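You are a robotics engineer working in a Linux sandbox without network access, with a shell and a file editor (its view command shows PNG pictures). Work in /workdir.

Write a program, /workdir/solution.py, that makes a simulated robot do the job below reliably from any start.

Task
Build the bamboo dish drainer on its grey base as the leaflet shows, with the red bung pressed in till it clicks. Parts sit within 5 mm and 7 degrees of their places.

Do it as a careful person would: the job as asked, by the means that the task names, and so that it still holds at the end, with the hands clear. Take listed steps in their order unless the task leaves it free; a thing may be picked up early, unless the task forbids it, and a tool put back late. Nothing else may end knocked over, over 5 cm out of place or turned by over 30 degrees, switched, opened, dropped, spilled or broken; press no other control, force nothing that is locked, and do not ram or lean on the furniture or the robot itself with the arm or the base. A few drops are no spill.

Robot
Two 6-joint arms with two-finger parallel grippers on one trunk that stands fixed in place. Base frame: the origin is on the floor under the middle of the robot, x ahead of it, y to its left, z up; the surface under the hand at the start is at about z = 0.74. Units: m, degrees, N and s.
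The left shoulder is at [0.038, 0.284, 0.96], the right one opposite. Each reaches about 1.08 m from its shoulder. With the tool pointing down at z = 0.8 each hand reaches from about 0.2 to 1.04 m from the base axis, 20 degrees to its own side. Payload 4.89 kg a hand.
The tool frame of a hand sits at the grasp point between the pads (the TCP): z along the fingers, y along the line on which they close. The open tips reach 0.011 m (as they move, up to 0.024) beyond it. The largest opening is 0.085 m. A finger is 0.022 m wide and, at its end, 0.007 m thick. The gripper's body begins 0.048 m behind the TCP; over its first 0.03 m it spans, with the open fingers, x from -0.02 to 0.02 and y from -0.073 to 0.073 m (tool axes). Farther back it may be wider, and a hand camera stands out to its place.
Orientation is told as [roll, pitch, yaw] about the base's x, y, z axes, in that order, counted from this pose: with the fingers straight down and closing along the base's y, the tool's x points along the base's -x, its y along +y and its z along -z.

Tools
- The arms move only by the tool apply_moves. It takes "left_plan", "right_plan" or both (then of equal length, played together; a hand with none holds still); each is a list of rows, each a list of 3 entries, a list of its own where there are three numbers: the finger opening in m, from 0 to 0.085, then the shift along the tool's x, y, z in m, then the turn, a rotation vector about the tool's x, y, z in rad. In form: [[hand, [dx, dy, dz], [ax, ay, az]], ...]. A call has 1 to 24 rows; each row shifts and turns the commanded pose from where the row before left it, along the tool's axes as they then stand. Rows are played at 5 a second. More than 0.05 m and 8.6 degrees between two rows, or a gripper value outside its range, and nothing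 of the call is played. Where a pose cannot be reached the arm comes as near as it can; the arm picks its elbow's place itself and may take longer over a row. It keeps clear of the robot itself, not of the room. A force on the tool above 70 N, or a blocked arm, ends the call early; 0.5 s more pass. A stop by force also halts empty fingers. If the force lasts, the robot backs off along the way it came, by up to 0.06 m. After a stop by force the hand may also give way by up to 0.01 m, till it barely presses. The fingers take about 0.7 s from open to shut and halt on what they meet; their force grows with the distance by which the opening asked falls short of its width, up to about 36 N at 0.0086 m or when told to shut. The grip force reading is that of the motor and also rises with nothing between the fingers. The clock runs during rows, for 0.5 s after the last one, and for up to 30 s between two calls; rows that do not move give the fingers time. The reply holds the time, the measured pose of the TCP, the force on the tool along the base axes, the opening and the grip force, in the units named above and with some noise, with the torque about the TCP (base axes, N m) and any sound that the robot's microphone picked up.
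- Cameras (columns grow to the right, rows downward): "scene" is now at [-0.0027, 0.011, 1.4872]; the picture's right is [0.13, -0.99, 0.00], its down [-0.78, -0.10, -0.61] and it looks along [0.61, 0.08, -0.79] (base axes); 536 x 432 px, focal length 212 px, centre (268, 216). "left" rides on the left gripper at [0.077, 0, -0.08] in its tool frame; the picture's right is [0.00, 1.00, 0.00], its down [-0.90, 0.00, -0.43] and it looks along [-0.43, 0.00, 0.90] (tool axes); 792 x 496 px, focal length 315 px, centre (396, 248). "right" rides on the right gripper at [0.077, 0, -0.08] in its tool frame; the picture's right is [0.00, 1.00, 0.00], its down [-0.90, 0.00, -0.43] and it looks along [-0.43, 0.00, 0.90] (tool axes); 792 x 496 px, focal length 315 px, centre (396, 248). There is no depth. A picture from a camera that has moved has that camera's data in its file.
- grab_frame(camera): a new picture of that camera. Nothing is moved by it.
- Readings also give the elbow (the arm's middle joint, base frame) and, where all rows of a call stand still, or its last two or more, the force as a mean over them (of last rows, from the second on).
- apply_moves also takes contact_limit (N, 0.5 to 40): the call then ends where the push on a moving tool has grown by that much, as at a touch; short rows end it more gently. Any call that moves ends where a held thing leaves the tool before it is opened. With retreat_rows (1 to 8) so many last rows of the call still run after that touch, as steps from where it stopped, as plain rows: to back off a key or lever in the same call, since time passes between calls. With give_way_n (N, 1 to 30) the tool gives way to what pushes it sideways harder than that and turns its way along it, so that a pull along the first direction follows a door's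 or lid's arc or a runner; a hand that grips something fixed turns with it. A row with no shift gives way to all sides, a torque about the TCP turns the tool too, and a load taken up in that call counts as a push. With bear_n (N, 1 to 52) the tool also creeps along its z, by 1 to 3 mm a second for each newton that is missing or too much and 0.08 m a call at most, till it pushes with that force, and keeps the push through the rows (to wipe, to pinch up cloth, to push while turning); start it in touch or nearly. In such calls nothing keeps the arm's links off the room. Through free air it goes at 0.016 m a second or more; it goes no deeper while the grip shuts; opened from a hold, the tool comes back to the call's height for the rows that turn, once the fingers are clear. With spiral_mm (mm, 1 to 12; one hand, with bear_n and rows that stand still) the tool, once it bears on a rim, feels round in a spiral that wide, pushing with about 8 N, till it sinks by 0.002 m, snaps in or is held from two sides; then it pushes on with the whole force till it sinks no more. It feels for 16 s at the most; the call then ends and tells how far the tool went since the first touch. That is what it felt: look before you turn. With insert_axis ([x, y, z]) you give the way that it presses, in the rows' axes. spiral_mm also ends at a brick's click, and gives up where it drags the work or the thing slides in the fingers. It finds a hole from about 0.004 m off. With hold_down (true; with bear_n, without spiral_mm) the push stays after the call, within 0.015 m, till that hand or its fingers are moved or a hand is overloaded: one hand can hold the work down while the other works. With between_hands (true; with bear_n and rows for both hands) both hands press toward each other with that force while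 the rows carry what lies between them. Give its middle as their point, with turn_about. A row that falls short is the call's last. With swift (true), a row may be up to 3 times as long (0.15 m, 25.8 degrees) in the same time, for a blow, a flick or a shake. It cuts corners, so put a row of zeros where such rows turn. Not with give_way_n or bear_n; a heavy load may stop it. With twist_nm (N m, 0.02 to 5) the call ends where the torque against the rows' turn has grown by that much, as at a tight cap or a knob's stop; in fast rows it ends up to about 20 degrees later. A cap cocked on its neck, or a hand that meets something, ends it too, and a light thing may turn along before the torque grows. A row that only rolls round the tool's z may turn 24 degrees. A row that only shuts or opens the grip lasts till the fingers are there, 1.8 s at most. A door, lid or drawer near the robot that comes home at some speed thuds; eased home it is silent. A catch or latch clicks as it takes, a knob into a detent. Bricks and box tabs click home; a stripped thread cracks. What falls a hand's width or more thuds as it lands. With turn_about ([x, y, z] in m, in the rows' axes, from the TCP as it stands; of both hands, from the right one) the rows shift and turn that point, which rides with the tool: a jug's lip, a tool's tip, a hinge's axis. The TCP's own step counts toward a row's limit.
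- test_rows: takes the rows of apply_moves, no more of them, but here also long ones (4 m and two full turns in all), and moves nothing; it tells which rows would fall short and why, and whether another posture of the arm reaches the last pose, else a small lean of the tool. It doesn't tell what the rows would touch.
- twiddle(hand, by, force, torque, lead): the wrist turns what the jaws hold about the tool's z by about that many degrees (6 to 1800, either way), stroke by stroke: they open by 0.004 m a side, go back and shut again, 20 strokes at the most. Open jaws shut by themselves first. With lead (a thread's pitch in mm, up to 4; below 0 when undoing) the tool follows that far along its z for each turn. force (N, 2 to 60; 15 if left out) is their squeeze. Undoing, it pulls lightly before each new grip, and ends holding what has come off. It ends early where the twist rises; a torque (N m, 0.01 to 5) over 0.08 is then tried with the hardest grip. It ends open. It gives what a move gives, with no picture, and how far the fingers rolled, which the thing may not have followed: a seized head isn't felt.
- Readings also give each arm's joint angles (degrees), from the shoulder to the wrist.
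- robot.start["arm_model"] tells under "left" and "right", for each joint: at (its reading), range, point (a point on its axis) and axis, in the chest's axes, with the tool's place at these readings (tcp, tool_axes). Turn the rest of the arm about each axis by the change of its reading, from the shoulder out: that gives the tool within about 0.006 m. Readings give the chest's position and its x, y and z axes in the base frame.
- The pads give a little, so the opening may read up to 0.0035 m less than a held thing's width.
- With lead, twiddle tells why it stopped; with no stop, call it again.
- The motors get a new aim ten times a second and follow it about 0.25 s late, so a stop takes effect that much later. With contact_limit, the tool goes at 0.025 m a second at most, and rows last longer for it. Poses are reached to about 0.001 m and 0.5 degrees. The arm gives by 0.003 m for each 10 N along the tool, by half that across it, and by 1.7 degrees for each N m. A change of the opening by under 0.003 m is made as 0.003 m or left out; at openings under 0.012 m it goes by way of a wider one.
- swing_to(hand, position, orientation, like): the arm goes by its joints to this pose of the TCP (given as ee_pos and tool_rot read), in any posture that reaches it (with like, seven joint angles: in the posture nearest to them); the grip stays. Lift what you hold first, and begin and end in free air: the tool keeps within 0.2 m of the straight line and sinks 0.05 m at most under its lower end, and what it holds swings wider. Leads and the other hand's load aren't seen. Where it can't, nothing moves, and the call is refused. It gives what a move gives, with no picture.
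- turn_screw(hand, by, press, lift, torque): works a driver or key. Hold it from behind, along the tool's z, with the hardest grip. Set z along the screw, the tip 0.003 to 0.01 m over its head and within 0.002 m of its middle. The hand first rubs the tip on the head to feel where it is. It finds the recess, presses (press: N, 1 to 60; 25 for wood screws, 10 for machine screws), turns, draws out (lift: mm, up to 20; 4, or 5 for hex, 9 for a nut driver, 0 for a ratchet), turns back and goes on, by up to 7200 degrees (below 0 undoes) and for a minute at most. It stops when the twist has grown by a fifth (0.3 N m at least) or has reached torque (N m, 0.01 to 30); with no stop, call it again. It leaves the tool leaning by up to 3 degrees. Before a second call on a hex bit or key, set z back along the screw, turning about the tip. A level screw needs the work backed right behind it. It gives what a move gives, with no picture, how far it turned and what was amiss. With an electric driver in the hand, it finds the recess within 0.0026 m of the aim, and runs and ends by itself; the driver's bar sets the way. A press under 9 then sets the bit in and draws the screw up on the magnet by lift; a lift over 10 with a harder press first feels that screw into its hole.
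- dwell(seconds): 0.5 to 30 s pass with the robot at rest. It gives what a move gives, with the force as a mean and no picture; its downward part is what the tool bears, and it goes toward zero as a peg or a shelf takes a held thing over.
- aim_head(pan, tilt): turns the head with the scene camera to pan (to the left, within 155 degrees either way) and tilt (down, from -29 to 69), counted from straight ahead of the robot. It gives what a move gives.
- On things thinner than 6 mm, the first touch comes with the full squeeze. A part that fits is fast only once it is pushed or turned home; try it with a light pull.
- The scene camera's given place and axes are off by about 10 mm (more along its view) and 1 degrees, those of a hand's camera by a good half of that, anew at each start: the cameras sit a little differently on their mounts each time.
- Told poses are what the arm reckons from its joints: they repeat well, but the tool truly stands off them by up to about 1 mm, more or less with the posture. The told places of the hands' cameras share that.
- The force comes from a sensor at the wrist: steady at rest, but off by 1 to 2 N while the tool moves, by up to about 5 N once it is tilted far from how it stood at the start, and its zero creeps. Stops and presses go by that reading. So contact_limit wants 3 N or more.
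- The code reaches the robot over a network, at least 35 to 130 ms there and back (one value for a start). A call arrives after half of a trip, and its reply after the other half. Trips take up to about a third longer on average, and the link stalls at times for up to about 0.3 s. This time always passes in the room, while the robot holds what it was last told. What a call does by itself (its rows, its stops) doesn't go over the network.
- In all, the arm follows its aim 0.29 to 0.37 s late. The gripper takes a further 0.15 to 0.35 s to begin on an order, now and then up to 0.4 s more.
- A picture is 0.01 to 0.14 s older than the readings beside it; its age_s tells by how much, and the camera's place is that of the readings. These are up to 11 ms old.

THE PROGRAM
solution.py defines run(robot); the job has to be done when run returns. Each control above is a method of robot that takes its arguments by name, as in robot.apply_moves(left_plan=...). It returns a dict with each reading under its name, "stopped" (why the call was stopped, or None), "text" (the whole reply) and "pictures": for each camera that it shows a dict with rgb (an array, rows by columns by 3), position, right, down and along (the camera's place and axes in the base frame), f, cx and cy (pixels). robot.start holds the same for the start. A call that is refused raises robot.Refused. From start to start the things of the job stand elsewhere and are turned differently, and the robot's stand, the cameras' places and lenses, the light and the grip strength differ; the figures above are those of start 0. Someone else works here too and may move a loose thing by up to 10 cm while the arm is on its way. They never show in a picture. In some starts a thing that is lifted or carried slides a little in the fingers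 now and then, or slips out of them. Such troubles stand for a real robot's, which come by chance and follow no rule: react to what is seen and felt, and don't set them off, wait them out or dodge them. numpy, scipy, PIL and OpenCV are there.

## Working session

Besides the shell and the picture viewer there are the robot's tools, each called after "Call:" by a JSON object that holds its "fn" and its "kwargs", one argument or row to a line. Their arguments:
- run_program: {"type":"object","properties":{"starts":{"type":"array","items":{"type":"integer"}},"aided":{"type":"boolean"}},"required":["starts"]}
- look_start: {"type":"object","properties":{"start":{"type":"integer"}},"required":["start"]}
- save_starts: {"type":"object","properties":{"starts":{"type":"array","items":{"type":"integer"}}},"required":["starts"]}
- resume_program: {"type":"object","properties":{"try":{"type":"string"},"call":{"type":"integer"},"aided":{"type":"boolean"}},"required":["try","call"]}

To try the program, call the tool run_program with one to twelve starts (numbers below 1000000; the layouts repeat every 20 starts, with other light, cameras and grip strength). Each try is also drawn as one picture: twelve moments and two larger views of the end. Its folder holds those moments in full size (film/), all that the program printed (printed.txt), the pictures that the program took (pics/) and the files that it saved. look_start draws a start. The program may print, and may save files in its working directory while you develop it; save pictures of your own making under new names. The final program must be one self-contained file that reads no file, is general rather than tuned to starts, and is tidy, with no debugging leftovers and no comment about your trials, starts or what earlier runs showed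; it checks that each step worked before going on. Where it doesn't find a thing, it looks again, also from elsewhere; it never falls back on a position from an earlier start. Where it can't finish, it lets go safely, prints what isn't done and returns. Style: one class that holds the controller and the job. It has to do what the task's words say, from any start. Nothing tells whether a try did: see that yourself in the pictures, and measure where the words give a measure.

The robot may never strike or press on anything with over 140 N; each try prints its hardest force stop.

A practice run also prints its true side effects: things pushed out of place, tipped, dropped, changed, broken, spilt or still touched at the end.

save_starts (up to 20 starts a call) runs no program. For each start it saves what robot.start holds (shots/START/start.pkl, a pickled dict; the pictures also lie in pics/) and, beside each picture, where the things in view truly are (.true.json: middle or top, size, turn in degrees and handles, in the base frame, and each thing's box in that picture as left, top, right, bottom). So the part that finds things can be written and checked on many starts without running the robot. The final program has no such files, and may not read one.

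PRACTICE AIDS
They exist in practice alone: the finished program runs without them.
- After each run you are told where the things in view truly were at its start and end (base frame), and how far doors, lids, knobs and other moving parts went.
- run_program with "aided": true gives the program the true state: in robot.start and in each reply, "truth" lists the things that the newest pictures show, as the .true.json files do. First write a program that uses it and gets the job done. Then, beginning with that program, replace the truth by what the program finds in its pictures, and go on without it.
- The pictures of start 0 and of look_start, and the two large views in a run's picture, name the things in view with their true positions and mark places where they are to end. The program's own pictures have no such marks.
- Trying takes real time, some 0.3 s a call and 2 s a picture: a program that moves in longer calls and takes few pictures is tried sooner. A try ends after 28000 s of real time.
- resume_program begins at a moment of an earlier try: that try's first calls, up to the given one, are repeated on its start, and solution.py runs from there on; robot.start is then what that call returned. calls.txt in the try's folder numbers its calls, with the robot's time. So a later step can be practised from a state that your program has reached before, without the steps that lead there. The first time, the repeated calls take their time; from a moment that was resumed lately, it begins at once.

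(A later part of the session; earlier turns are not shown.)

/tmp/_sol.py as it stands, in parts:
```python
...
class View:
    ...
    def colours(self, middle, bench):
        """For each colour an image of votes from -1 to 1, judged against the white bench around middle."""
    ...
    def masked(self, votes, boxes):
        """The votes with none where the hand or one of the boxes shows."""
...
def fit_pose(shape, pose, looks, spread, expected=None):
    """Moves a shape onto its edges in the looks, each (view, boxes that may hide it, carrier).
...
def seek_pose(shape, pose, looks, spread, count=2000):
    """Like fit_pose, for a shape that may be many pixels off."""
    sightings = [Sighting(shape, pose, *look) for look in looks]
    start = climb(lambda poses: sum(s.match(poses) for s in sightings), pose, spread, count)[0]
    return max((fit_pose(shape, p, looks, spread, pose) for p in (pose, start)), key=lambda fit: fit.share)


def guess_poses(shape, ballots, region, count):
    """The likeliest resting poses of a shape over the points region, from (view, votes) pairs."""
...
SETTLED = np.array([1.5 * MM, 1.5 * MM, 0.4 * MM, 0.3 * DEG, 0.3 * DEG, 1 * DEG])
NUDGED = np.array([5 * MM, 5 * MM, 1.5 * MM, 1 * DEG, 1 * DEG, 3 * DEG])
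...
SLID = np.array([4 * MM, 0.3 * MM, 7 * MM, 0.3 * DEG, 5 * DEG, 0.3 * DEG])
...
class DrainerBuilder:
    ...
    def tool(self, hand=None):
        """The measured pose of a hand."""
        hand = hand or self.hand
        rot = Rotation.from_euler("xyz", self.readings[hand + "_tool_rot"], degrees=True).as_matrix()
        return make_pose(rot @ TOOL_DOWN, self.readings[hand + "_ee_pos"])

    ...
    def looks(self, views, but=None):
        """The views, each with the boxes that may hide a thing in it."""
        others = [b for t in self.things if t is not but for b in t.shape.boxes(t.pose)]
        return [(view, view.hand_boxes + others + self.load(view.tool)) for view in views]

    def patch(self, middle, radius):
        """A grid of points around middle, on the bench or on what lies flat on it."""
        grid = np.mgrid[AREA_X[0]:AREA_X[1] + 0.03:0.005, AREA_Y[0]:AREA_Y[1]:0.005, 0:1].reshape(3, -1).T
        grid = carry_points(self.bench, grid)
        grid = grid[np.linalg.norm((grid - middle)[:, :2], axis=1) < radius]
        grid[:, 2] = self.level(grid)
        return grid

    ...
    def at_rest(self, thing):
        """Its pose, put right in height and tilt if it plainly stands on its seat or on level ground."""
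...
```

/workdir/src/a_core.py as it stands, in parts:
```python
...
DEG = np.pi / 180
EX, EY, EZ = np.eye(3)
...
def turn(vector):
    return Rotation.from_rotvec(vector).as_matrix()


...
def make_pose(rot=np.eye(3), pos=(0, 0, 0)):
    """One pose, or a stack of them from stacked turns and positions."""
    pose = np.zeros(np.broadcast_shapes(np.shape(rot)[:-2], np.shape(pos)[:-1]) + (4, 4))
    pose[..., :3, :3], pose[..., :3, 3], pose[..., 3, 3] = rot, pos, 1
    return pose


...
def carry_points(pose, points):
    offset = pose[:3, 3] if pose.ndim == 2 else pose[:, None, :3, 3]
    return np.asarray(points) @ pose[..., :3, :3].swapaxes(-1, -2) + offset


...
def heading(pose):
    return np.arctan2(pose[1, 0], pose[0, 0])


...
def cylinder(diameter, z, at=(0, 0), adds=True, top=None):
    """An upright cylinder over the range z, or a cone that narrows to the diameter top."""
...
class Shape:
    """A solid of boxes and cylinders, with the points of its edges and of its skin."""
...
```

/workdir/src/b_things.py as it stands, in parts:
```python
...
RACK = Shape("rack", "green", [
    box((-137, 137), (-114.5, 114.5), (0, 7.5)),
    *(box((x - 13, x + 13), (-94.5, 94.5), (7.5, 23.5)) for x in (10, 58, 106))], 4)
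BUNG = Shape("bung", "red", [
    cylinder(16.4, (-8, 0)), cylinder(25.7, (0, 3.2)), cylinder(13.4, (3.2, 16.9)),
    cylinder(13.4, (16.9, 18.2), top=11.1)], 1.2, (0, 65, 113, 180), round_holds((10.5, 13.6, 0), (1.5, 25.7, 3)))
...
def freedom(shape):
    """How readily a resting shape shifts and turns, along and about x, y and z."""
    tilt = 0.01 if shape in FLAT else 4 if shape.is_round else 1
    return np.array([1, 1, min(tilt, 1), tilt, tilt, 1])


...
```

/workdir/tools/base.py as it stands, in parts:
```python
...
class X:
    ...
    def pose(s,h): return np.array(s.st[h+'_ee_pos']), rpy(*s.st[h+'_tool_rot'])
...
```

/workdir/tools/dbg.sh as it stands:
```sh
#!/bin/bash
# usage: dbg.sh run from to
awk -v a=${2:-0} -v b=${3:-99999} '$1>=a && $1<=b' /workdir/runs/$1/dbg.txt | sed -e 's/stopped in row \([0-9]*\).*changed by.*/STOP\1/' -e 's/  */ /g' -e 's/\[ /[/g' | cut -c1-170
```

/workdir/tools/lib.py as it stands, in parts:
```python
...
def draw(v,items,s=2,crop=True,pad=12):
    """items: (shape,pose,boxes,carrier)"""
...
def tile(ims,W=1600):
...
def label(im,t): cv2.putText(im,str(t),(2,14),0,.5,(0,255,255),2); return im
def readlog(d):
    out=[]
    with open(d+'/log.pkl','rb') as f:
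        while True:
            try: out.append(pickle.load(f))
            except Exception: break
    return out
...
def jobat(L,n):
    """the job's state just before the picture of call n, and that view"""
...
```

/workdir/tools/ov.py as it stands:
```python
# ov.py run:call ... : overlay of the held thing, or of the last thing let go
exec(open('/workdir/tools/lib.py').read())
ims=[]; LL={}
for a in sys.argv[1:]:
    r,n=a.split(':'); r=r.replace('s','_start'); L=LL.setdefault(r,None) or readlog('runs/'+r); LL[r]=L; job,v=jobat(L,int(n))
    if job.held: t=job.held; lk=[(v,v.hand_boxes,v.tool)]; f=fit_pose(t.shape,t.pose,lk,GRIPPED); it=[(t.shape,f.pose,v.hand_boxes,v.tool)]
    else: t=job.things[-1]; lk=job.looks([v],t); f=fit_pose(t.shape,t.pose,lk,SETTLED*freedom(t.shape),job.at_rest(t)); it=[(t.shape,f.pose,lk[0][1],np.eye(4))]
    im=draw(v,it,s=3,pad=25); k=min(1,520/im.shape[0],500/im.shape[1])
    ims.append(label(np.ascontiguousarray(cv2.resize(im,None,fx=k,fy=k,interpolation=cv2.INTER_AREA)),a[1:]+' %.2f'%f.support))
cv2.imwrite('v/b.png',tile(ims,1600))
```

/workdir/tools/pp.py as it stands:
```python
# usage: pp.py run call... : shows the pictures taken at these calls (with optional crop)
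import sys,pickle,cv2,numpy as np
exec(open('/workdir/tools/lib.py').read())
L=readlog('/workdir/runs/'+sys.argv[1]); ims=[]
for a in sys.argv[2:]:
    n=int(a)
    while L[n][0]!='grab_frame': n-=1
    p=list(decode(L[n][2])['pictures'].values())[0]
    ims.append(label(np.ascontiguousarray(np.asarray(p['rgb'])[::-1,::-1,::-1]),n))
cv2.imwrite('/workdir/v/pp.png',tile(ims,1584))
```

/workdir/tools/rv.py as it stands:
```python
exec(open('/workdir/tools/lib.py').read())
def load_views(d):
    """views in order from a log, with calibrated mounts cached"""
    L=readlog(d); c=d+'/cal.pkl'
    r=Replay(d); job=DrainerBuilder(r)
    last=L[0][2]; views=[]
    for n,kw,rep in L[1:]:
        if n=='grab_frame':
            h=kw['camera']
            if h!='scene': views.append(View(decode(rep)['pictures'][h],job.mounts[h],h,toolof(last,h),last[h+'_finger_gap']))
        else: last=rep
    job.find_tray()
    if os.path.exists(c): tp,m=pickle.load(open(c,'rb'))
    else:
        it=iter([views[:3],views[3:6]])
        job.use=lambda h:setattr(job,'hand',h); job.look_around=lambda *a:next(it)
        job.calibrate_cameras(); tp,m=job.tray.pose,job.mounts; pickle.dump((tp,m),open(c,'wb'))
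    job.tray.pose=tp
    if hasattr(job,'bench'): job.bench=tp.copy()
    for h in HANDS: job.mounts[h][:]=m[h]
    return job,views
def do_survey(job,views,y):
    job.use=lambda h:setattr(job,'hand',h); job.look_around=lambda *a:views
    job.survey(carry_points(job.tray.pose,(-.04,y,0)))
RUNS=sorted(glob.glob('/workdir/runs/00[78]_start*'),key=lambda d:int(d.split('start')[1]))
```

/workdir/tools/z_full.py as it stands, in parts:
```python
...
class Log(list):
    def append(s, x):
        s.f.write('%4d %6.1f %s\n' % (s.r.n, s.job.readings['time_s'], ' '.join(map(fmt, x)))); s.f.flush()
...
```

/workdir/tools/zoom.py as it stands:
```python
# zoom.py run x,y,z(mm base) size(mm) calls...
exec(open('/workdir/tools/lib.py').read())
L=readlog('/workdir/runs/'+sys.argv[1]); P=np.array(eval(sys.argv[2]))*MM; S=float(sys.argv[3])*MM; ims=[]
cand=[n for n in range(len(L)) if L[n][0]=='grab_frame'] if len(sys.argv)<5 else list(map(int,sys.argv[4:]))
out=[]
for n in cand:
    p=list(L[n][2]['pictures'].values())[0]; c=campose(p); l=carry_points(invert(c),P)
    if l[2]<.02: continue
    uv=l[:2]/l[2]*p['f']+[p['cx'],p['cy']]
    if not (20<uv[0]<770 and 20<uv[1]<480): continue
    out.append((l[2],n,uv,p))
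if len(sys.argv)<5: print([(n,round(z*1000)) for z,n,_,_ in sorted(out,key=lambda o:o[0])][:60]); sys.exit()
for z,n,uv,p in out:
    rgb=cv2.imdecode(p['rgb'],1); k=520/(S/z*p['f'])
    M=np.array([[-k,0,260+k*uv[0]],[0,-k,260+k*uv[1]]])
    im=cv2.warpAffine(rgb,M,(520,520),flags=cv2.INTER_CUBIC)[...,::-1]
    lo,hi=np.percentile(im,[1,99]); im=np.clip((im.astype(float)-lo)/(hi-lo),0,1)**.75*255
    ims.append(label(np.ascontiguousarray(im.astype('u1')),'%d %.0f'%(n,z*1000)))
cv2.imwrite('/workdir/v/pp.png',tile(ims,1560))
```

```bash
cd /workdir; tools/dbg.sh 011_start14 88 110; tools/dbg.sh 011_start0 0 30; python3 tools/ov.py 011s0:76 011s0:124 011s14:98 011s14:109
```

```text
 89 217.4 review peg 0.95 96 [-0.3 0.21 0.01 0. -0.16 -0. ]
 94 226.9 grip peg 0.87 79 [-0.12 -0.02 -0.21 0.1 -0.72 0. ]
 94 226.9 review base 0.89 676 [-0.05 0.8 0. -0. -0. 0.02]
 94 226.9 review foot 1.00 126 [-0.09 0.32 0.1 -0.02 0.06 -0.01]
 94 226.9 review rail 1.00 434 [-0.21 -0.13 0.3 -0.13 -0.12 -0.04]
 94 226.9 aim [0. 0. 0.]
 95 231.7 press 7 [0.46 -0.22 -0.57 -0.03 0.11 -0. ] [-0.1, 0.1, 2.6] None
 98 235.1 review base 0.89 685 [-0. 0.06 0. -0. -0. 0.01]
 98 235.1 review foot 0.99 123 [0.09 0.01 0. 0.01 -0.02 -0.01]
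 98 235.1 review rail 1.00 417 [0.04 0.02 -0.03 0. -0. 0. ]
 98 235.1 review peg 0.75 95 [-0.28 -0.56 -0.03 -0.05 -0.45 0. ]
 98 235.1 plan far peg 2 right c0.0 w12 open [26, 26] at [532.59 -235.24 798.87] | lean 0 roll 5 | lean 0 roll 25
 100 239.9 review peg 1.00 95 [-0.47 0.12 0.01 -0.15 -0.35 -0. ]
 105 250.5 grip peg 0.88 80 [0.08 -0.07 -0.25 0.18 -0.39 0. ]
 105 250.5 review base 0.83 540 [-0.17 -0.26 -0. -0. 0. -0.05]
 105 250.5 review rail 1.00 299 [-0.04 0.14 -0.19 0. -0.01 0.05]
 105 250.5 review peg 0.65 82 [-9.61 -4.68 -0.45 3.17 -9.09 0.02]
 105 250.5 aim [0. 0. 0.]
 106 255.4 press 7 [0.83 -0.33 -0.46 -0.12 0.02 -0.04] [0.0, -0.3, 3.7] None
 109 259.2 review base 0.83 580 [-0.07 -0.12 -0. -0. 0. 0.02]
 109 259.2 review rail 0.99 273 [0.07 -0.45 0.14 0.12 0.02 0.06]
 109 259.2 review peg 0.70 54 [0.14 -0.14 0.01 -0.09 0.01 -0.01]
 109 259.2 review peg 0.79 95 [0.44 -0.53 -0.01 -0.19 -0.16 -0. ]
 109 259.2 plan far peg 1 left c1.4 w12 open [26, 26] at [612.25 167.74 809.89] | lean 10 roll -58 | lean 0 roll 71
 20 41.8 mat 0.91 758 [599.78 441.5 739.95][-0. 0. 1.] left
 20 41.8 rail 0.97 1454 [600.58 519.85 760.05][-0. -0. 1.] left
 20 41.8 rail 0.99 1328 [600.34 467.99 760.27][-0. -0.01 1. ] left
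 20 41.8 foot 0.99 807 [580.16 415.9 759.03][-0. -0. 1.] left
 20 41.8 foot 0.83 535 [579.98 363.54 758.99][0. -0.02 -1. ] left
 27 73.0 review base 0.81 2749 [1.68 -1.9 -0. -0. 0. 0.02]
 27 73.0 rack 0.77 2167 [599.72 -228.23 740.01][-0. -0. 1.] right
 27 73.0 post 0.98 312 [706.56 -153.23 823.7 ][-0.01 0. 1. ] right
 27 73.0 peg 1.00 289 [609.51 -253.35 798.76][-0. 0. 1.] right
 27 73.0 peg 1.00 283 [609.9 -203.31 798.04][-0.01 0.01 1. ] right
 27 73.0 peg 1.00 283 [658.08 -203.41 798.39][-0.01 0. 1. ] right
 27 73.0 peg 0.99 284 [658.68 -153.06 797.48][-0.02 0. 1. ] right
 27 73.0 peg 0.98 289 [657.59 -253.55 798.49][-0. 0.01 1. ] right
 27 73.0 post 0.96 311 [705.17 -303.68 823.59][-0. 0.01 1. ] right
 27 73.0 peg 0.98 283 [609.4 -303.49 797.82][0. 0.01 1. ] right
 27 73.0 peg 0.98 282 [610.34 -152.94 797.57][-0. 0. 1.] right
 27 73.0 peg 0.99 278 [657.28 -303.78 797.53][0.01 0.01 1. ] right
 27 73.0 peg 0.96 284 [706.13 -203.49 797.54][-0.01 0. 1. ] right
 27 73.0 peg 0.95 273 [705.71 -253.7 797.27][-0. 0.01 1. ] right
 27 73.0 cup 0.80 659 [526.41 -249.53 794.65][0. 0. 1.] right
 27 73.0 bung 0.72 556 [432.71 -321.63 751.03][-0.92 -0.01 -0.39] right
 27 73.0 plan STAGE bung left c14.8 w26 open [40, 40] at [432.71 -321.63 751.03] | lean 38 roll -121 | lean 10 roll 25
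```

View /workdir/v/b.png

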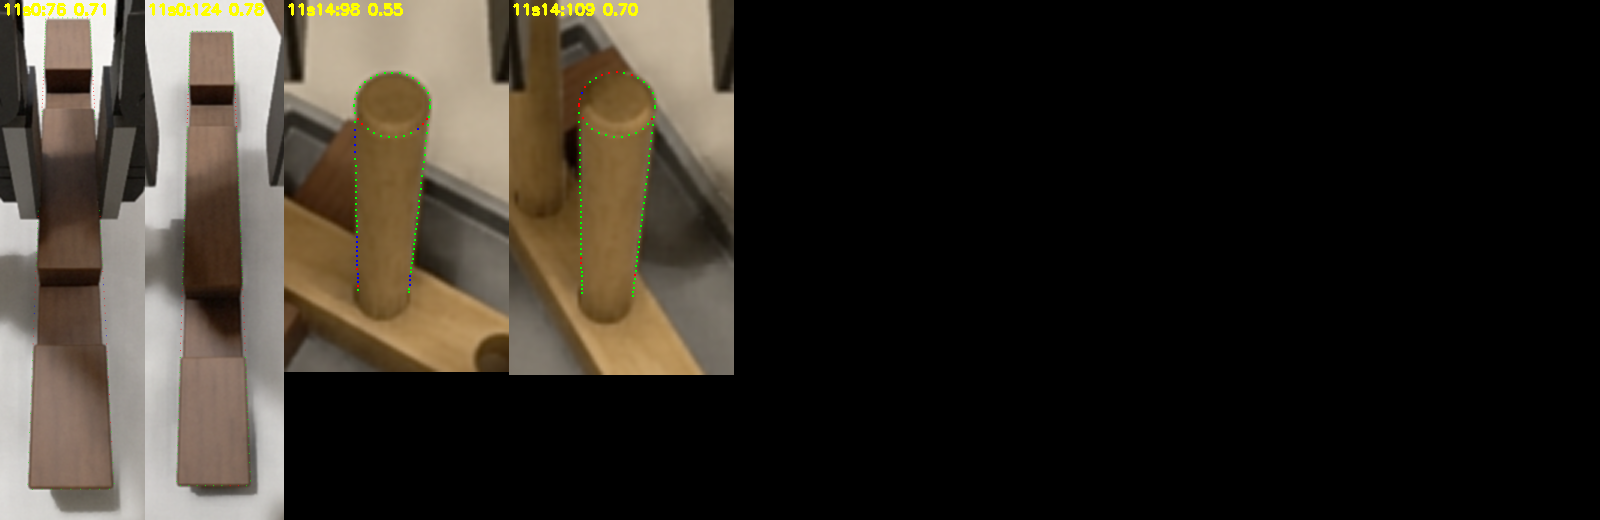

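```bash
cd /workdir; cat > /tmp/st2.py <<'E'
exec(open('/workdir/tools/lib.py').read())
import collections
res=collections.defaultdict(list)
for d in sorted(glob.glob('runs/011_*')):
    if 'start9' in d: continue
    L=readlog(d); P=[n for n in range(len(L)) if L[n][0]=='grab_frame']
    js=[jobat(L,n) for n in P[-3:]]; job=js[-1][0]; views=[v for _,v in js]
    for t in job.things:
        if t.shape.colour=='green': continue
        f=fit_pose(t.shape,t.pose,job.looks(views,t),SETTLED*freedom(t.shape),job.at_rest(t)); res['end',t.shape.name].append((round(f.share,2),round(f.support,2),f.count,d[9:]))
    prev=None
    for k,n in enumerate(P[:-1]):
        h=L[n][2]['snap']['held']; nx=L[P[k+1]][2]['snap']['held']
        if not h and (prev or nx):
            job,v=jobat(L,n)
            if prev: t=job.things[-1]
            else:
                c=[x for x in job.things if x.shape.name==nx[0]]
                if not c: continue
                t=min(c,key=lambda x:np.linalg.norm((x.centre-v.tool[:3,3])[:2]))
            f=fit_pose(t.shape,t.pose,job.looks([v],t),SETTLED*freedom(t.shape),job.at_rest(t)); res['left' if prev else 'pick',t.shape.name].append((round(f.share,2),round(f.support,2),f.count,d[9:]+':%d'%n))
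        prev=h
for k,v in sorted(res.items()):
    print(k,len(v),'share',[tuple(map(str,x)) for x in sorted(v)[:3]],'\n        support',[tuple(map(str,x)) for x in sorted(v,key=lambda x:x[1])[:3]])
E
OMP_NUM_THREADS=1 python3 /tmp/st2.py | tr -d "'"
```

```text
(end, base) 7 share [(0.87, 0.81, 1949, start12), (0.91, 0.83, 1951, start17), (0.91, 0.85, 2018, start6)] 
        support [(0.87, 0.81, 1949, start12), (0.91, 0.83, 1951, start17), (0.93, 0.84, 1859, start0)]
(end, bung) 7 share [(0.73, 0.6, 344, start12), (0.74, 0.68, 344, start0), (0.82, 0.75, 345, start17)] 
        support [(0.73, 0.6, 344, start12), (0.74, 0.68, 344, start0), (0.82, 0.75, 345, start17)]
(end, cup) 7 share [(0.7, 0.57, 457, start12), (0.78, 0.64, 452, start0), (0.81, 0.71, 488, start6)] 
        support [(0.7, 0.57, 457, start12), (0.83, 0.61, 451, start17), (0.78, 0.64, 452, start0)]
(end, foot) 14 share [(0.89, 0.84, 291, start0), (0.94, 0.67, 293, start7), (0.96, 0.8, 316, start14)] 
        support [(0.94, 0.67, 293, start7), (0.96, 0.8, 316, start14), (0.89, 0.84, 291, start0)]
(end, peg) 70 share [(0.74, 0.62, 265, start17), (0.75, 0.34, 246, start0), (0.77, 0.64, 271, start17)] 
        support [(0.75, 0.34, 246, start0), (0.78, 0.34, 251, start12), (0.79, 0.34, 282, start12)]
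(end, post) 14 share [(0.49, 0.37, 307, start12), (0.78, 0.67, 289, start6), (0.8, 0.71, 292, start12)] 
        support [(0.49, 0.37, 307, start12), (0.78, 0.67, 289, start6), (0.85, 0.67, 291, start7)]
(end, rail) 14 share [(0.91, 0.72, 320, start6), (0.94, 0.82, 323, start7), (0.94, 0.82, 434, start17)] 
        support [(0.91, 0.72, 320, start6), (0.94, 0.82, 434, start17), (0.94, 0.82, 323, start7)]
(left, bung) 12 share [(0.26, 0.19, 191, start12:40), (0.28, 0.22, 193, start7:55), (0.31, 0.18, 124, start1:40)] 
        support [(0.31, 0.18, 124, start1:40), (0.26, 0.19, 191, start12:40), (0.28, 0.22, 193, start7:55)]
(left, cup) 8 share [(0.59, 0.33, 194, start0:331), (0.71, 0.54, 193, start17:256), (0.71, 0.54, 194, start12:317)] 
        support [(0.59, 0.33, 194, start0:331), (0.71, 0.54, 194, start12:317), (0.71, 0.54, 193, start17:256)]
(left, foot) 21 share [(0.8, 0.78, 186, start0:113), (0.8, 0.79, 186, start0:91), (0.81, 0.78, 186, start0:124)] 
        support [(0.96, 0.48, 250, start1:78), (0.93, 0.75, 250, start6:64), (0.8, 0.78, 186, start0:113)]
(left, peg) 70 share [(0.64, 0.56, 95, start6:159), (0.67, 0.55, 95, start0:245), (0.71, 0.6, 95, start7:188)] 
        support [(0.82, 0.44, 95, start0:223), (0.75, 0.48, 95, start12:195), (0.8, 0.5, 95, start6:98)]
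(left, post) 14 share [(0.71, 0.18, 104, start12:281), (0.77, 0.53, 102, start12:292), (0.79, 0.64, 100, start6:226)] 
        support [(0.71, 0.18, 104, start12:281), (0.77, 0.53, 102, start12:292), (0.8, 0.59, 100, start6:215)]
(left, rail) 14 share [(0.98, 0.79, 380, start6:86), (0.98, 0.85, 381, start6:75), (0.99, 0.97, 395, start7:117)] 
        support [(0.98, 0.79, 380, start6:86), (0.98, 0.85, 381, start6:75), (1.0, 0.92, 393, start12:115)]
(pick, bung) 12 share [(0.27, 0.22, 172, start12:43), (0.64, 0.39, 176, start7:46), (0.69, 0.52, 159, start1:43)] 
        support [(0.27, 0.22, 172, start12:43), (0.64, 0.39, 176, start7:46), (0.69, 0.52, 159, start1:43)]
(pick, cup) 8 share [(0.61, 0.38, 232, start0:322), (0.63, 0.46, 194, start12:306), (0.63, 0.5, 251, start17:247)] 
        support [(0.61, 0.38, 232, start0:322), (0.63, 0.46, 194, start12:306), (0.63, 0.5, 251, start17:247)]
(pick, foot) 21 share [(0.8, 0.78, 186, start0:115), (0.81, 0.79, 186, start0:82), (0.81, 0.79, 186, start0:93)] 
        support [(0.8, 0.78, 186, start0:115), (0.95, 0.78, 250, start0:140), (0.82, 0.79, 186, start0:71)]
(pick, peg) 70 share [(0.72, 0.44, 96, start12:171), (0.74, 0.39, 97, start17:144), (0.76, 0.35, 97, start12:197)] 
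        support [(0.82, 0.28, 97, start12:129), (0.76, 0.35, 97, start12:197), (0.78, 0.37, 97, start12:157)]
(pick, post) 14 share [(0.92, 0.76, 104, start1:225), (0.93, 0.78, 104, start17:236), (0.93, 0.79, 104, start0:291)] 
        support [(0.92, 0.76, 104, start1:225), (0.93, 0.78, 104, start17:236), (0.93, 0.79, 104, start0:291)]
(pick, rail) 14 share [(1.0, 0.97, 380, start6:77), (1.0, 1.0, 362, start7:95), (1.0, 1.0, 379, start6:66)] 
        support [(1.0, 0.97, 380, start6:77), (1.0, 1.0, 380, start0:151), (1.0, 1.0, 381, start0:162)]
```

```bash
cd /workdir; tools/dbg.sh 011_start12 27 56 | grep -v "review base"; cat > /tmp/bu.py <<'E'
exec(open('/workdir/tools/lib.py').read())
ims=[]
for r,ns in (('011_start12',(30,36,40,43,48)),('011_start1',(30,36,40,43,49)),('011_start7',(34,38,46,51,55))):
    L=readlog('runs/'+r)
    for n in ns:
        while L[n][0]!='grab_frame': n-=1
        job,v=jobat(L,n)
        if job.held: f=seek_pose(BUNG,job.held.pose,[(v,v.hand_boxes,v.tool)],SLID,6000); it=[(BUNG,f.pose,v.hand_boxes,v.tool)]
        else:
            t=[x for x in job.things if x.shape is BUNG][0]; lk=job.looks([v],t); f=seek_pose(BUNG,t.pose,lk,NUDGED*freedom(BUNG),6000); it=[(BUNG,f.pose,lk[0][1],np.eye(4))]
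        im=draw(v,it,s=3,pad=10); k=300/max(im.shape[:2])
        ims.append(label(np.ascontiguousarray(cv2.resize(im,None,fx=k,fy=k,interpolation=cv2.INTER_AREA)),'%s:%d %.2f'%(r[9:],n,f.share)))
cv2.imwrite('v/b.png',tile(ims,1520))
E
python3 /tmp/bu.py
```

```text
 27 74.5 rack 0.78 2203 [650.54 -207.12 739.89][-0. 0. 1.] right
 27 74.5 post 0.94 313 [759.55 -136.65 822.88][-0. -0. 1.] right
 27 74.5 post 0.93 307 [752.72 -286.75 822.97][0. 0.01 1. ] right
 27 74.5 peg 0.95 284 [706.76 -234.81 797.99][-0. -0. 1.] right
 27 74.5 peg 0.93 289 [710.81 -135. 798.46][-0.01 -0.01 1. ] right
 27 74.5 peg 0.94 280 [662.98 -132.94 798.2 ][-0. -0. 1.] right
 27 74.5 peg 0.93 285 [757.1 -186.58 797.94][-0.02 -0.01 1. ] right
 27 74.5 peg 0.92 283 [708.55 -184.84 797.92][0. -0. 1.] right
 27 74.5 peg 0.91 288 [661.22 -182.65 798.69][-0.01 -0. 1. ] right
 27 74.5 peg 0.91 283 [704.92 -284.94 796.61][0.01 0.01 1. ] right
 27 74.5 peg 0.92 281 [659.02 -232.6 797.93][-0. -0. 1.] right
 27 74.5 peg 0.94 281 [656.68 -282.91 797.07][0.01 0. 1. ] right
 27 74.5 peg 0.91 274 [755.03 -236.53 797.17][-0.01 -0. 1. ] right
 27 74.5 cup 0.85 676 [509.95 -309.3 794.19][0. 0. 1.] right
 27 74.5 bung 0.76 567 [768.58 -352.71 750.78][-0.05 -0.93 -0.37] right
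 27 74.5 plan STAGE bung right c13.0 w26 open [40, 40] at [768.58 -352.71 750.78] | lean 36 roll -72 | lean 10 roll -9
 30 93.9 review bung 0.73 186 [-0.56 0.08 -0.05 0.78 -0.56 0.87]
 36 107.6 grip bung 0.60 148 [-0.67 -0.03 0.36 0. 1.95 -0.02]
 37 111.7 press 3 [-0.16 -0.23 -0.46 0.14 -0.1 0.04] [0.2, 0.5, -0.1] None
 40 114.6 review bung 0.91 179 [-1.94 -2.43 -2.86 3.33 -4.35 -0.76]
 40 114.6 plan bung left c7.9 w14 open [28, 28] at [511.97 110.23 748.61] | lean 60 roll 19 | lean 0 roll -18
 43 122.8 review bung 0.86 173 [-4.14 -1.69 1.06 -0.33 0.32 -0.29]
 48 133.8 grip bung 0.84 72 [-0.46 -0.07 -0.63 -0.05 0.42 0. ]
 48 133.8 aim [0. 0. 0.]
 49 138.3 press 7 [0.51 -0.6 5.39 -0.03 0.06 -0.29] [-0.9, -0.1, 1.0] STOP16
 50 141.0 press 10 [0.51 -0.5 3.99 -0.24 -0.15 -0.29] [0.9, -1.1, -0.5] STOP11
 51 144.1 err [0.15 -0.32 10.19 -0.42 -0.49 -0.32]
 51 144.1 press 32 [0.41 -0.6 -0.81 -0.45 -0.5 -0.39] [-3.4, 1.1, 19.5] snap None
 55 147.9 review bung 0.78 119 [-0.06 -0.25 0.2 -0.11 -0.2 -0. ]
 55 147.9 plan foot 1 left c0.0 w18 open [32, 32] at [621.77 358.84 759.86] | lean 0 roll -13 | lean 0 roll 3
```

View /workdir/v/b.png

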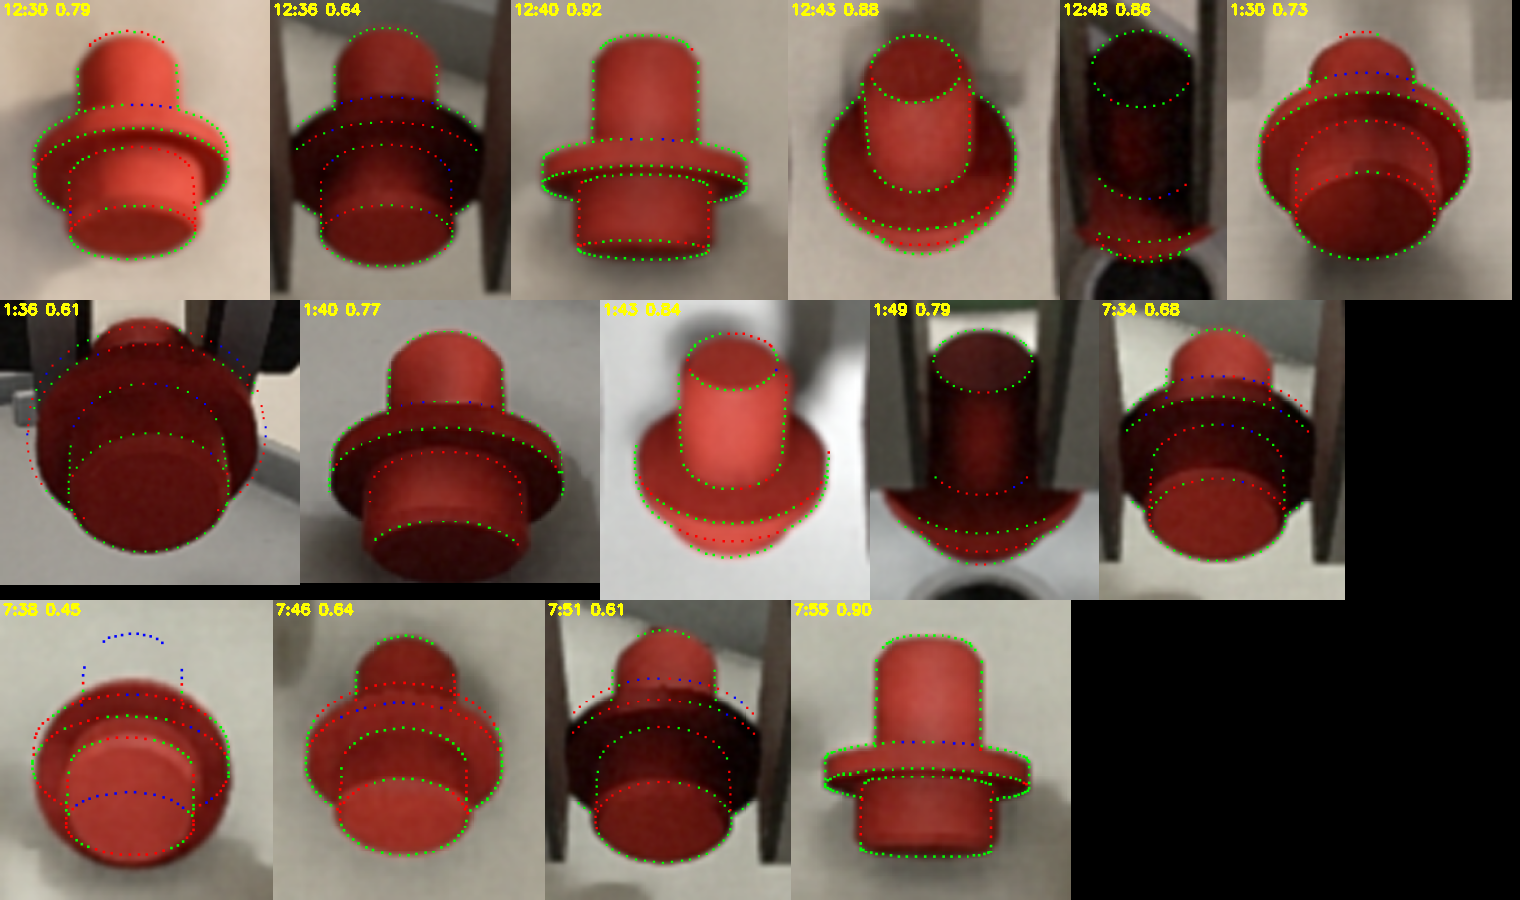

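```bash
cd /workdir; cat > /tmp/bu.py <<'E'
exec(open('/workdir/tools/lib.py').read())
C=[]
for r,ns in (('011_start12',(30,36,40,43,48,55)),('011_start1',(30,40,43,49,56)),('011_start7',(34,46,51,55)),('011_start0',(30,37,41,44,50,58)),('011_start6',(29,34,41)),('011_start17',(29,34,41))):
    L=readlog('runs/'+r)
    for n in ns:
        while L[n][0]!='grab_frame': n-=1
        job,v=jobat(L,n)
        if job.held:
            if job.held.shape is not BUNG: continue
            lk=[(v,v.hand_boxes,v.tool)]; f=seek_pose(BUNG,job.held.pose,lk,SLID,6000); C.append((f.pose,lk,SLID))
        else:
            t=[x for x in job.things if x.shape is BUNG][0]; lk=job.looks([v],t); f=seek_pose(BUNG,t.pose,lk,NUDGED*freedom(BUNG),6000)
            if f.share>.6: C.append((f.pose,lk,SETTLED*freedom(BUNG)*(1,1,3,3,3,1)))
def ev(d=17.8,tip=16.4,ch=1,L=8,fl=25.7,th=3.2,kn=13.4,H=18.2,kc=1.3,kt=11.1):
    S=Shape('b','red',[cylinder(d,(-L+ch,0)),cylinder(tip,(-L,-L+ch),top=d),cylinder(fl,(0,th)),cylinder(kn,(th,H-kc)),cylinder(kn,(H-kc,H),top=kt)],1.2)
    F=[fit_pose(S,p,lk,sp) for p,lk,sp in C]; return np.mean([f.share for f in F]),np.mean([f.support for f in F])
P=dict(d=17.8,tip=16.4,ch=1,L=8,fl=25.7,th=3.2,kn=13.4,H=18.2,kc=1.3,kt=11.1); best=ev(**P); print(len(C),best)
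for it in range(2):
  for k in P:
    for s in (-.25,.25):
        while True:
            Q=dict(P); Q[k]=round(Q[k]+s,2)
            if (Q['d']-Q['tip'])/2/max(Q['ch'],.01)>.95 or (Q['kn']-Q['kt'])/2/Q['kc']>.95 or Q['d']<=Q['tip']: break
            e=ev(**Q)
            if sum(e)>sum(best)+.003: P,best=Q,e
            else: break
  print(P,best)
E
OMP_NUM_THREADS=1 python3 /tmp/bu.py
```

```text
Traceback (most recent call last):
  File "/tmp/bu.py", line 12, in <module>
    t=[x for x in job.things if x.shape is BUNG][0]; lk=job.looks([v],t); f=seek_pose(BUNG,t.pose,lk,NUDGED*freedom(BUNG),6000)
      ~~~~~~~~~~~~~~~~~~~~~~~~~~~~~~~~~~~~~~~~~~^^^
IndexError: list index out of range
```

```bash
cd /workdir; python3 tools/pp.py 011_start9 23 25 27; python3 tools/zoom.py 011_start9 "(440,-353,770)" 260 23 25 27
```

```text
(no output)
```

View /workdir/v/pp.png

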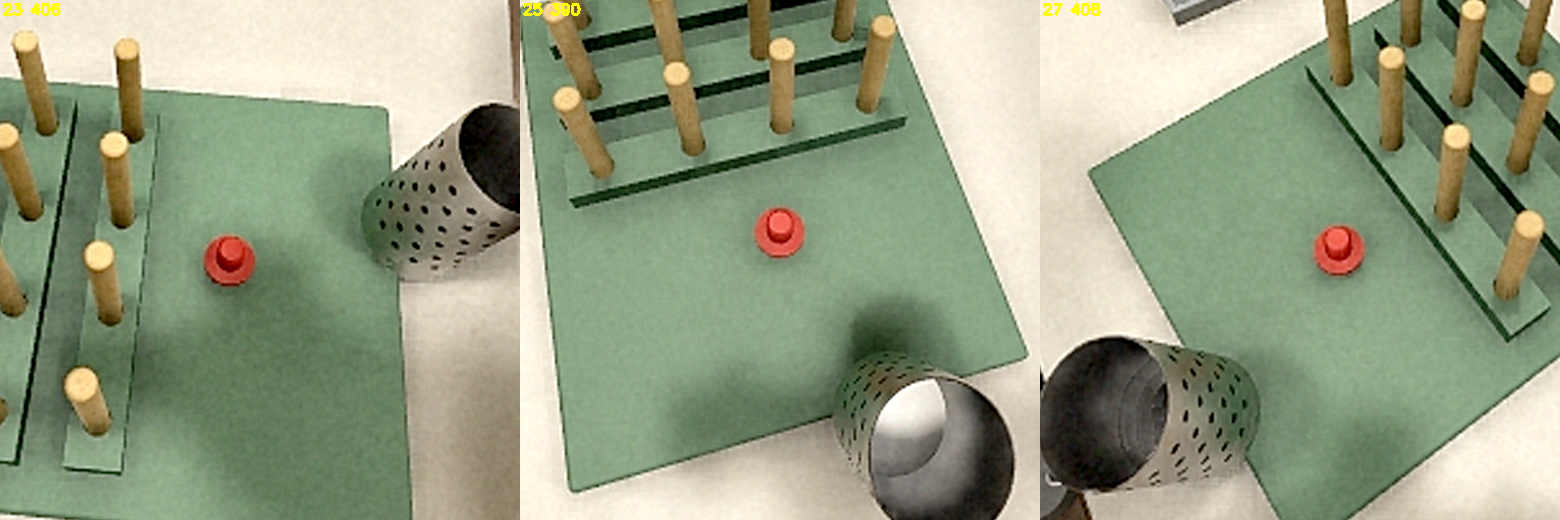

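```bash
cd /workdir; sed -i 's/t=\[x for x in job.things if x.shape is BUNG\]\[0\]; lk/t=([x for x in job.things if x.shape is BUNG]+[None])[0]\n            if t is None: continue\n            lk/' /tmp/bu.py; OMP_NUM_THREADS=1 python3 /tmp/bu.py; cat tools/t_survey.py; cat > /tmp/rk.py <<'E'
exec(open('/workdir/tools/lib.py').read())
L=readlog('runs/011_start9'); js=[jobat(L,n) for n in (23,25,27)]; job=js[-1][0]; views=[v for _,v in js]
mid=carry_points(job.bench,(-0.04,-0.37,0)); col=[v.colours(mid,job.bench) for v in views]
b=[(v,v.masked(c['green'],[])) for v,c in zip(views,col)]
for p,s in guess_poses(RACK,b,job.patch(mid,.65*.45),4):
    print(p[:3,3]*1000,heading(p)/DEG,s)
    for h in (0,1):
        f=seek_pose(RACK,make_pose(turn(h*np.pi*EZ)@p[:3,:3],p[:3,3]),job.looks(views),NUDGED*freedom(RACK),1000); print('    ',f.pose[:3,3]*1000,heading(f.pose)/DEG,f.share,f.proof)
p=make_pose(turn(4.7*DEG*EZ),(.5038,-.340,.7396)); f=seek_pose(RACK,p,job.looks(views),NUDGED*freedom(RACK),6000); print('    ',f.pose[:3,3]*1000,heading(f.pose)/DEG,f.share,f.proof)
cv2.imwrite('v/b.png',tile([draw(v,[(RACK,f.pose,v.hand_boxes,np.eye(4))],s=1,crop=False) for v in views]+[np.ascontiguousarray(np.repeat(((im[::-1,::-1]+1)*127).astype('u1')[...,None],3,2)) for v,im in b],1584))
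E
OMP_NUM_THREADS=1 python3 /tmp/rk.py
```

```text
26 (np.float64(0.8173038315682712), np.float64(0.6962169875253786))
{'d': 17.55, 'tip': 16.15, 'ch': 1, 'L': 8, 'fl': 25.7, 'th': 3.2, 'kn': 13.4, 'H': 18.2, 'kc': 1.3, 'kt': 11.1} (np.float64(0.8229237509593561), np.float64(0.7066681166854173))
{'d': 17.55, 'tip': 16.15, 'ch': 1, 'L': 8, 'fl': 25.7, 'th': 3.2, 'kn': 13.4, 'H': 18.2, 'kc': 1.3, 'kt': 11.1} (np.float64(0.8229237509593561), np.float64(0.7066681166854173))
exec(open('tools/rv.py').read())
def truth(k):
    out=[]
    T=json.load(open(glob.glob(f'shots/{k}/pics/*scene.true.json')[0]))
    return T if isinstance(T,list) else T.get('things',T)
for d in RUNS[int(sys.argv[1])::2]:
    job,views=load_views(d); k=int(d.split('start')[1])
    if len(views)<12: continue
    DBG.clear()
    t=time.time(); do_survey(job,views[6:9],.38); do_survey(job,views[9:12],-.37)
    E=[]; DBG[:]=[x for x in DBG if x[0]!="review"]
    for T in truth(k):
        c=[np.array(x.centre-T['centre'])*1000 for x in job.things if x.shape.name in T['name'].split()[-1]]
        E.append(min(c,key=np.linalg.norm) if c else np.ones(3)*99)
    E=np.array(E)
    print(k,round(time.time()-t),{s.name: job.missing(s) for s in STOCK if job.missing(s)},'maxerr',abs(E).max(0),{n:round(float(min(s for m,s,*c in DBG if m==n)),2) for n,*_ in DBG})
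    for n,s,c,p,h in DBG:
        if s<.8 and n not in ("mat","rack"): print("    ",n,round(s,2),c,(p[:3,3]-job.tray.centre)*1000,p[:3,2],h)
    pickle.dump([(t.shape.name,t.pose) for t in job.things],open(d+'/things.pkl','wb'))
    ims=[]
    for v in views[6:12]:
        near=[t for t in job.things if t.shape is not TRAY and (t.centre[1]>job.tray.centre[1])==(v.hand=='left')]
        ims.append(draw(v,[(t.shape,t.pose,job.looks([v],t)[0][1],np.eye(4)) for t in near],2))
    cv2.imwrite('v/sv%s.png'%k,tile(ims,1900))
[ 510.14 -344.54  739.59] -178.6414987662032 1.0537788
     [ 504.14 -340.02  739.58] -175.20911413243604 0.5013253586857795 -174.75278976748433
     [ 503.72 -340.07  739.58] 4.772190515687111 0.8831763822925692 591.2722862268845
[ 488.25 -355.02  739.6 ] 99.44670534043318 1.0016166
     [ 483.52 -364.36  739.6 ] 94.81112615391186 0.3992462434141889 -375.4095248154666
     [ 483.55 -364.25  739.6 ] -85.2420622263118 0.40752877626973977 -376.473713616389
[ 505.12 -372.4   739.58] 40.6625469910117 0.9647093
     [ 504.43 -380.55  739.58] 41.668918697217826 0.2986653649831354 -581.2745109475318
     [ 505.28 -372.72  739.58] -139.25895723691053 0.21404995680478642 -751.8306841442759
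[ 498.85 -381.59  739.57] 70.16925570640171 0.96160525
     [ 498.   -381.34  739.57] 70.19932480568352 0.2741705506565962 -654.2655342815548
     [ 503.68 -358.04  739.57] -109.14740111500625 0.24431362563637204 -683.2735251525293
     [ 503.72 -340.07  739.6 ] 4.773369985608 0.8815074803394978 587.7876189488713
```

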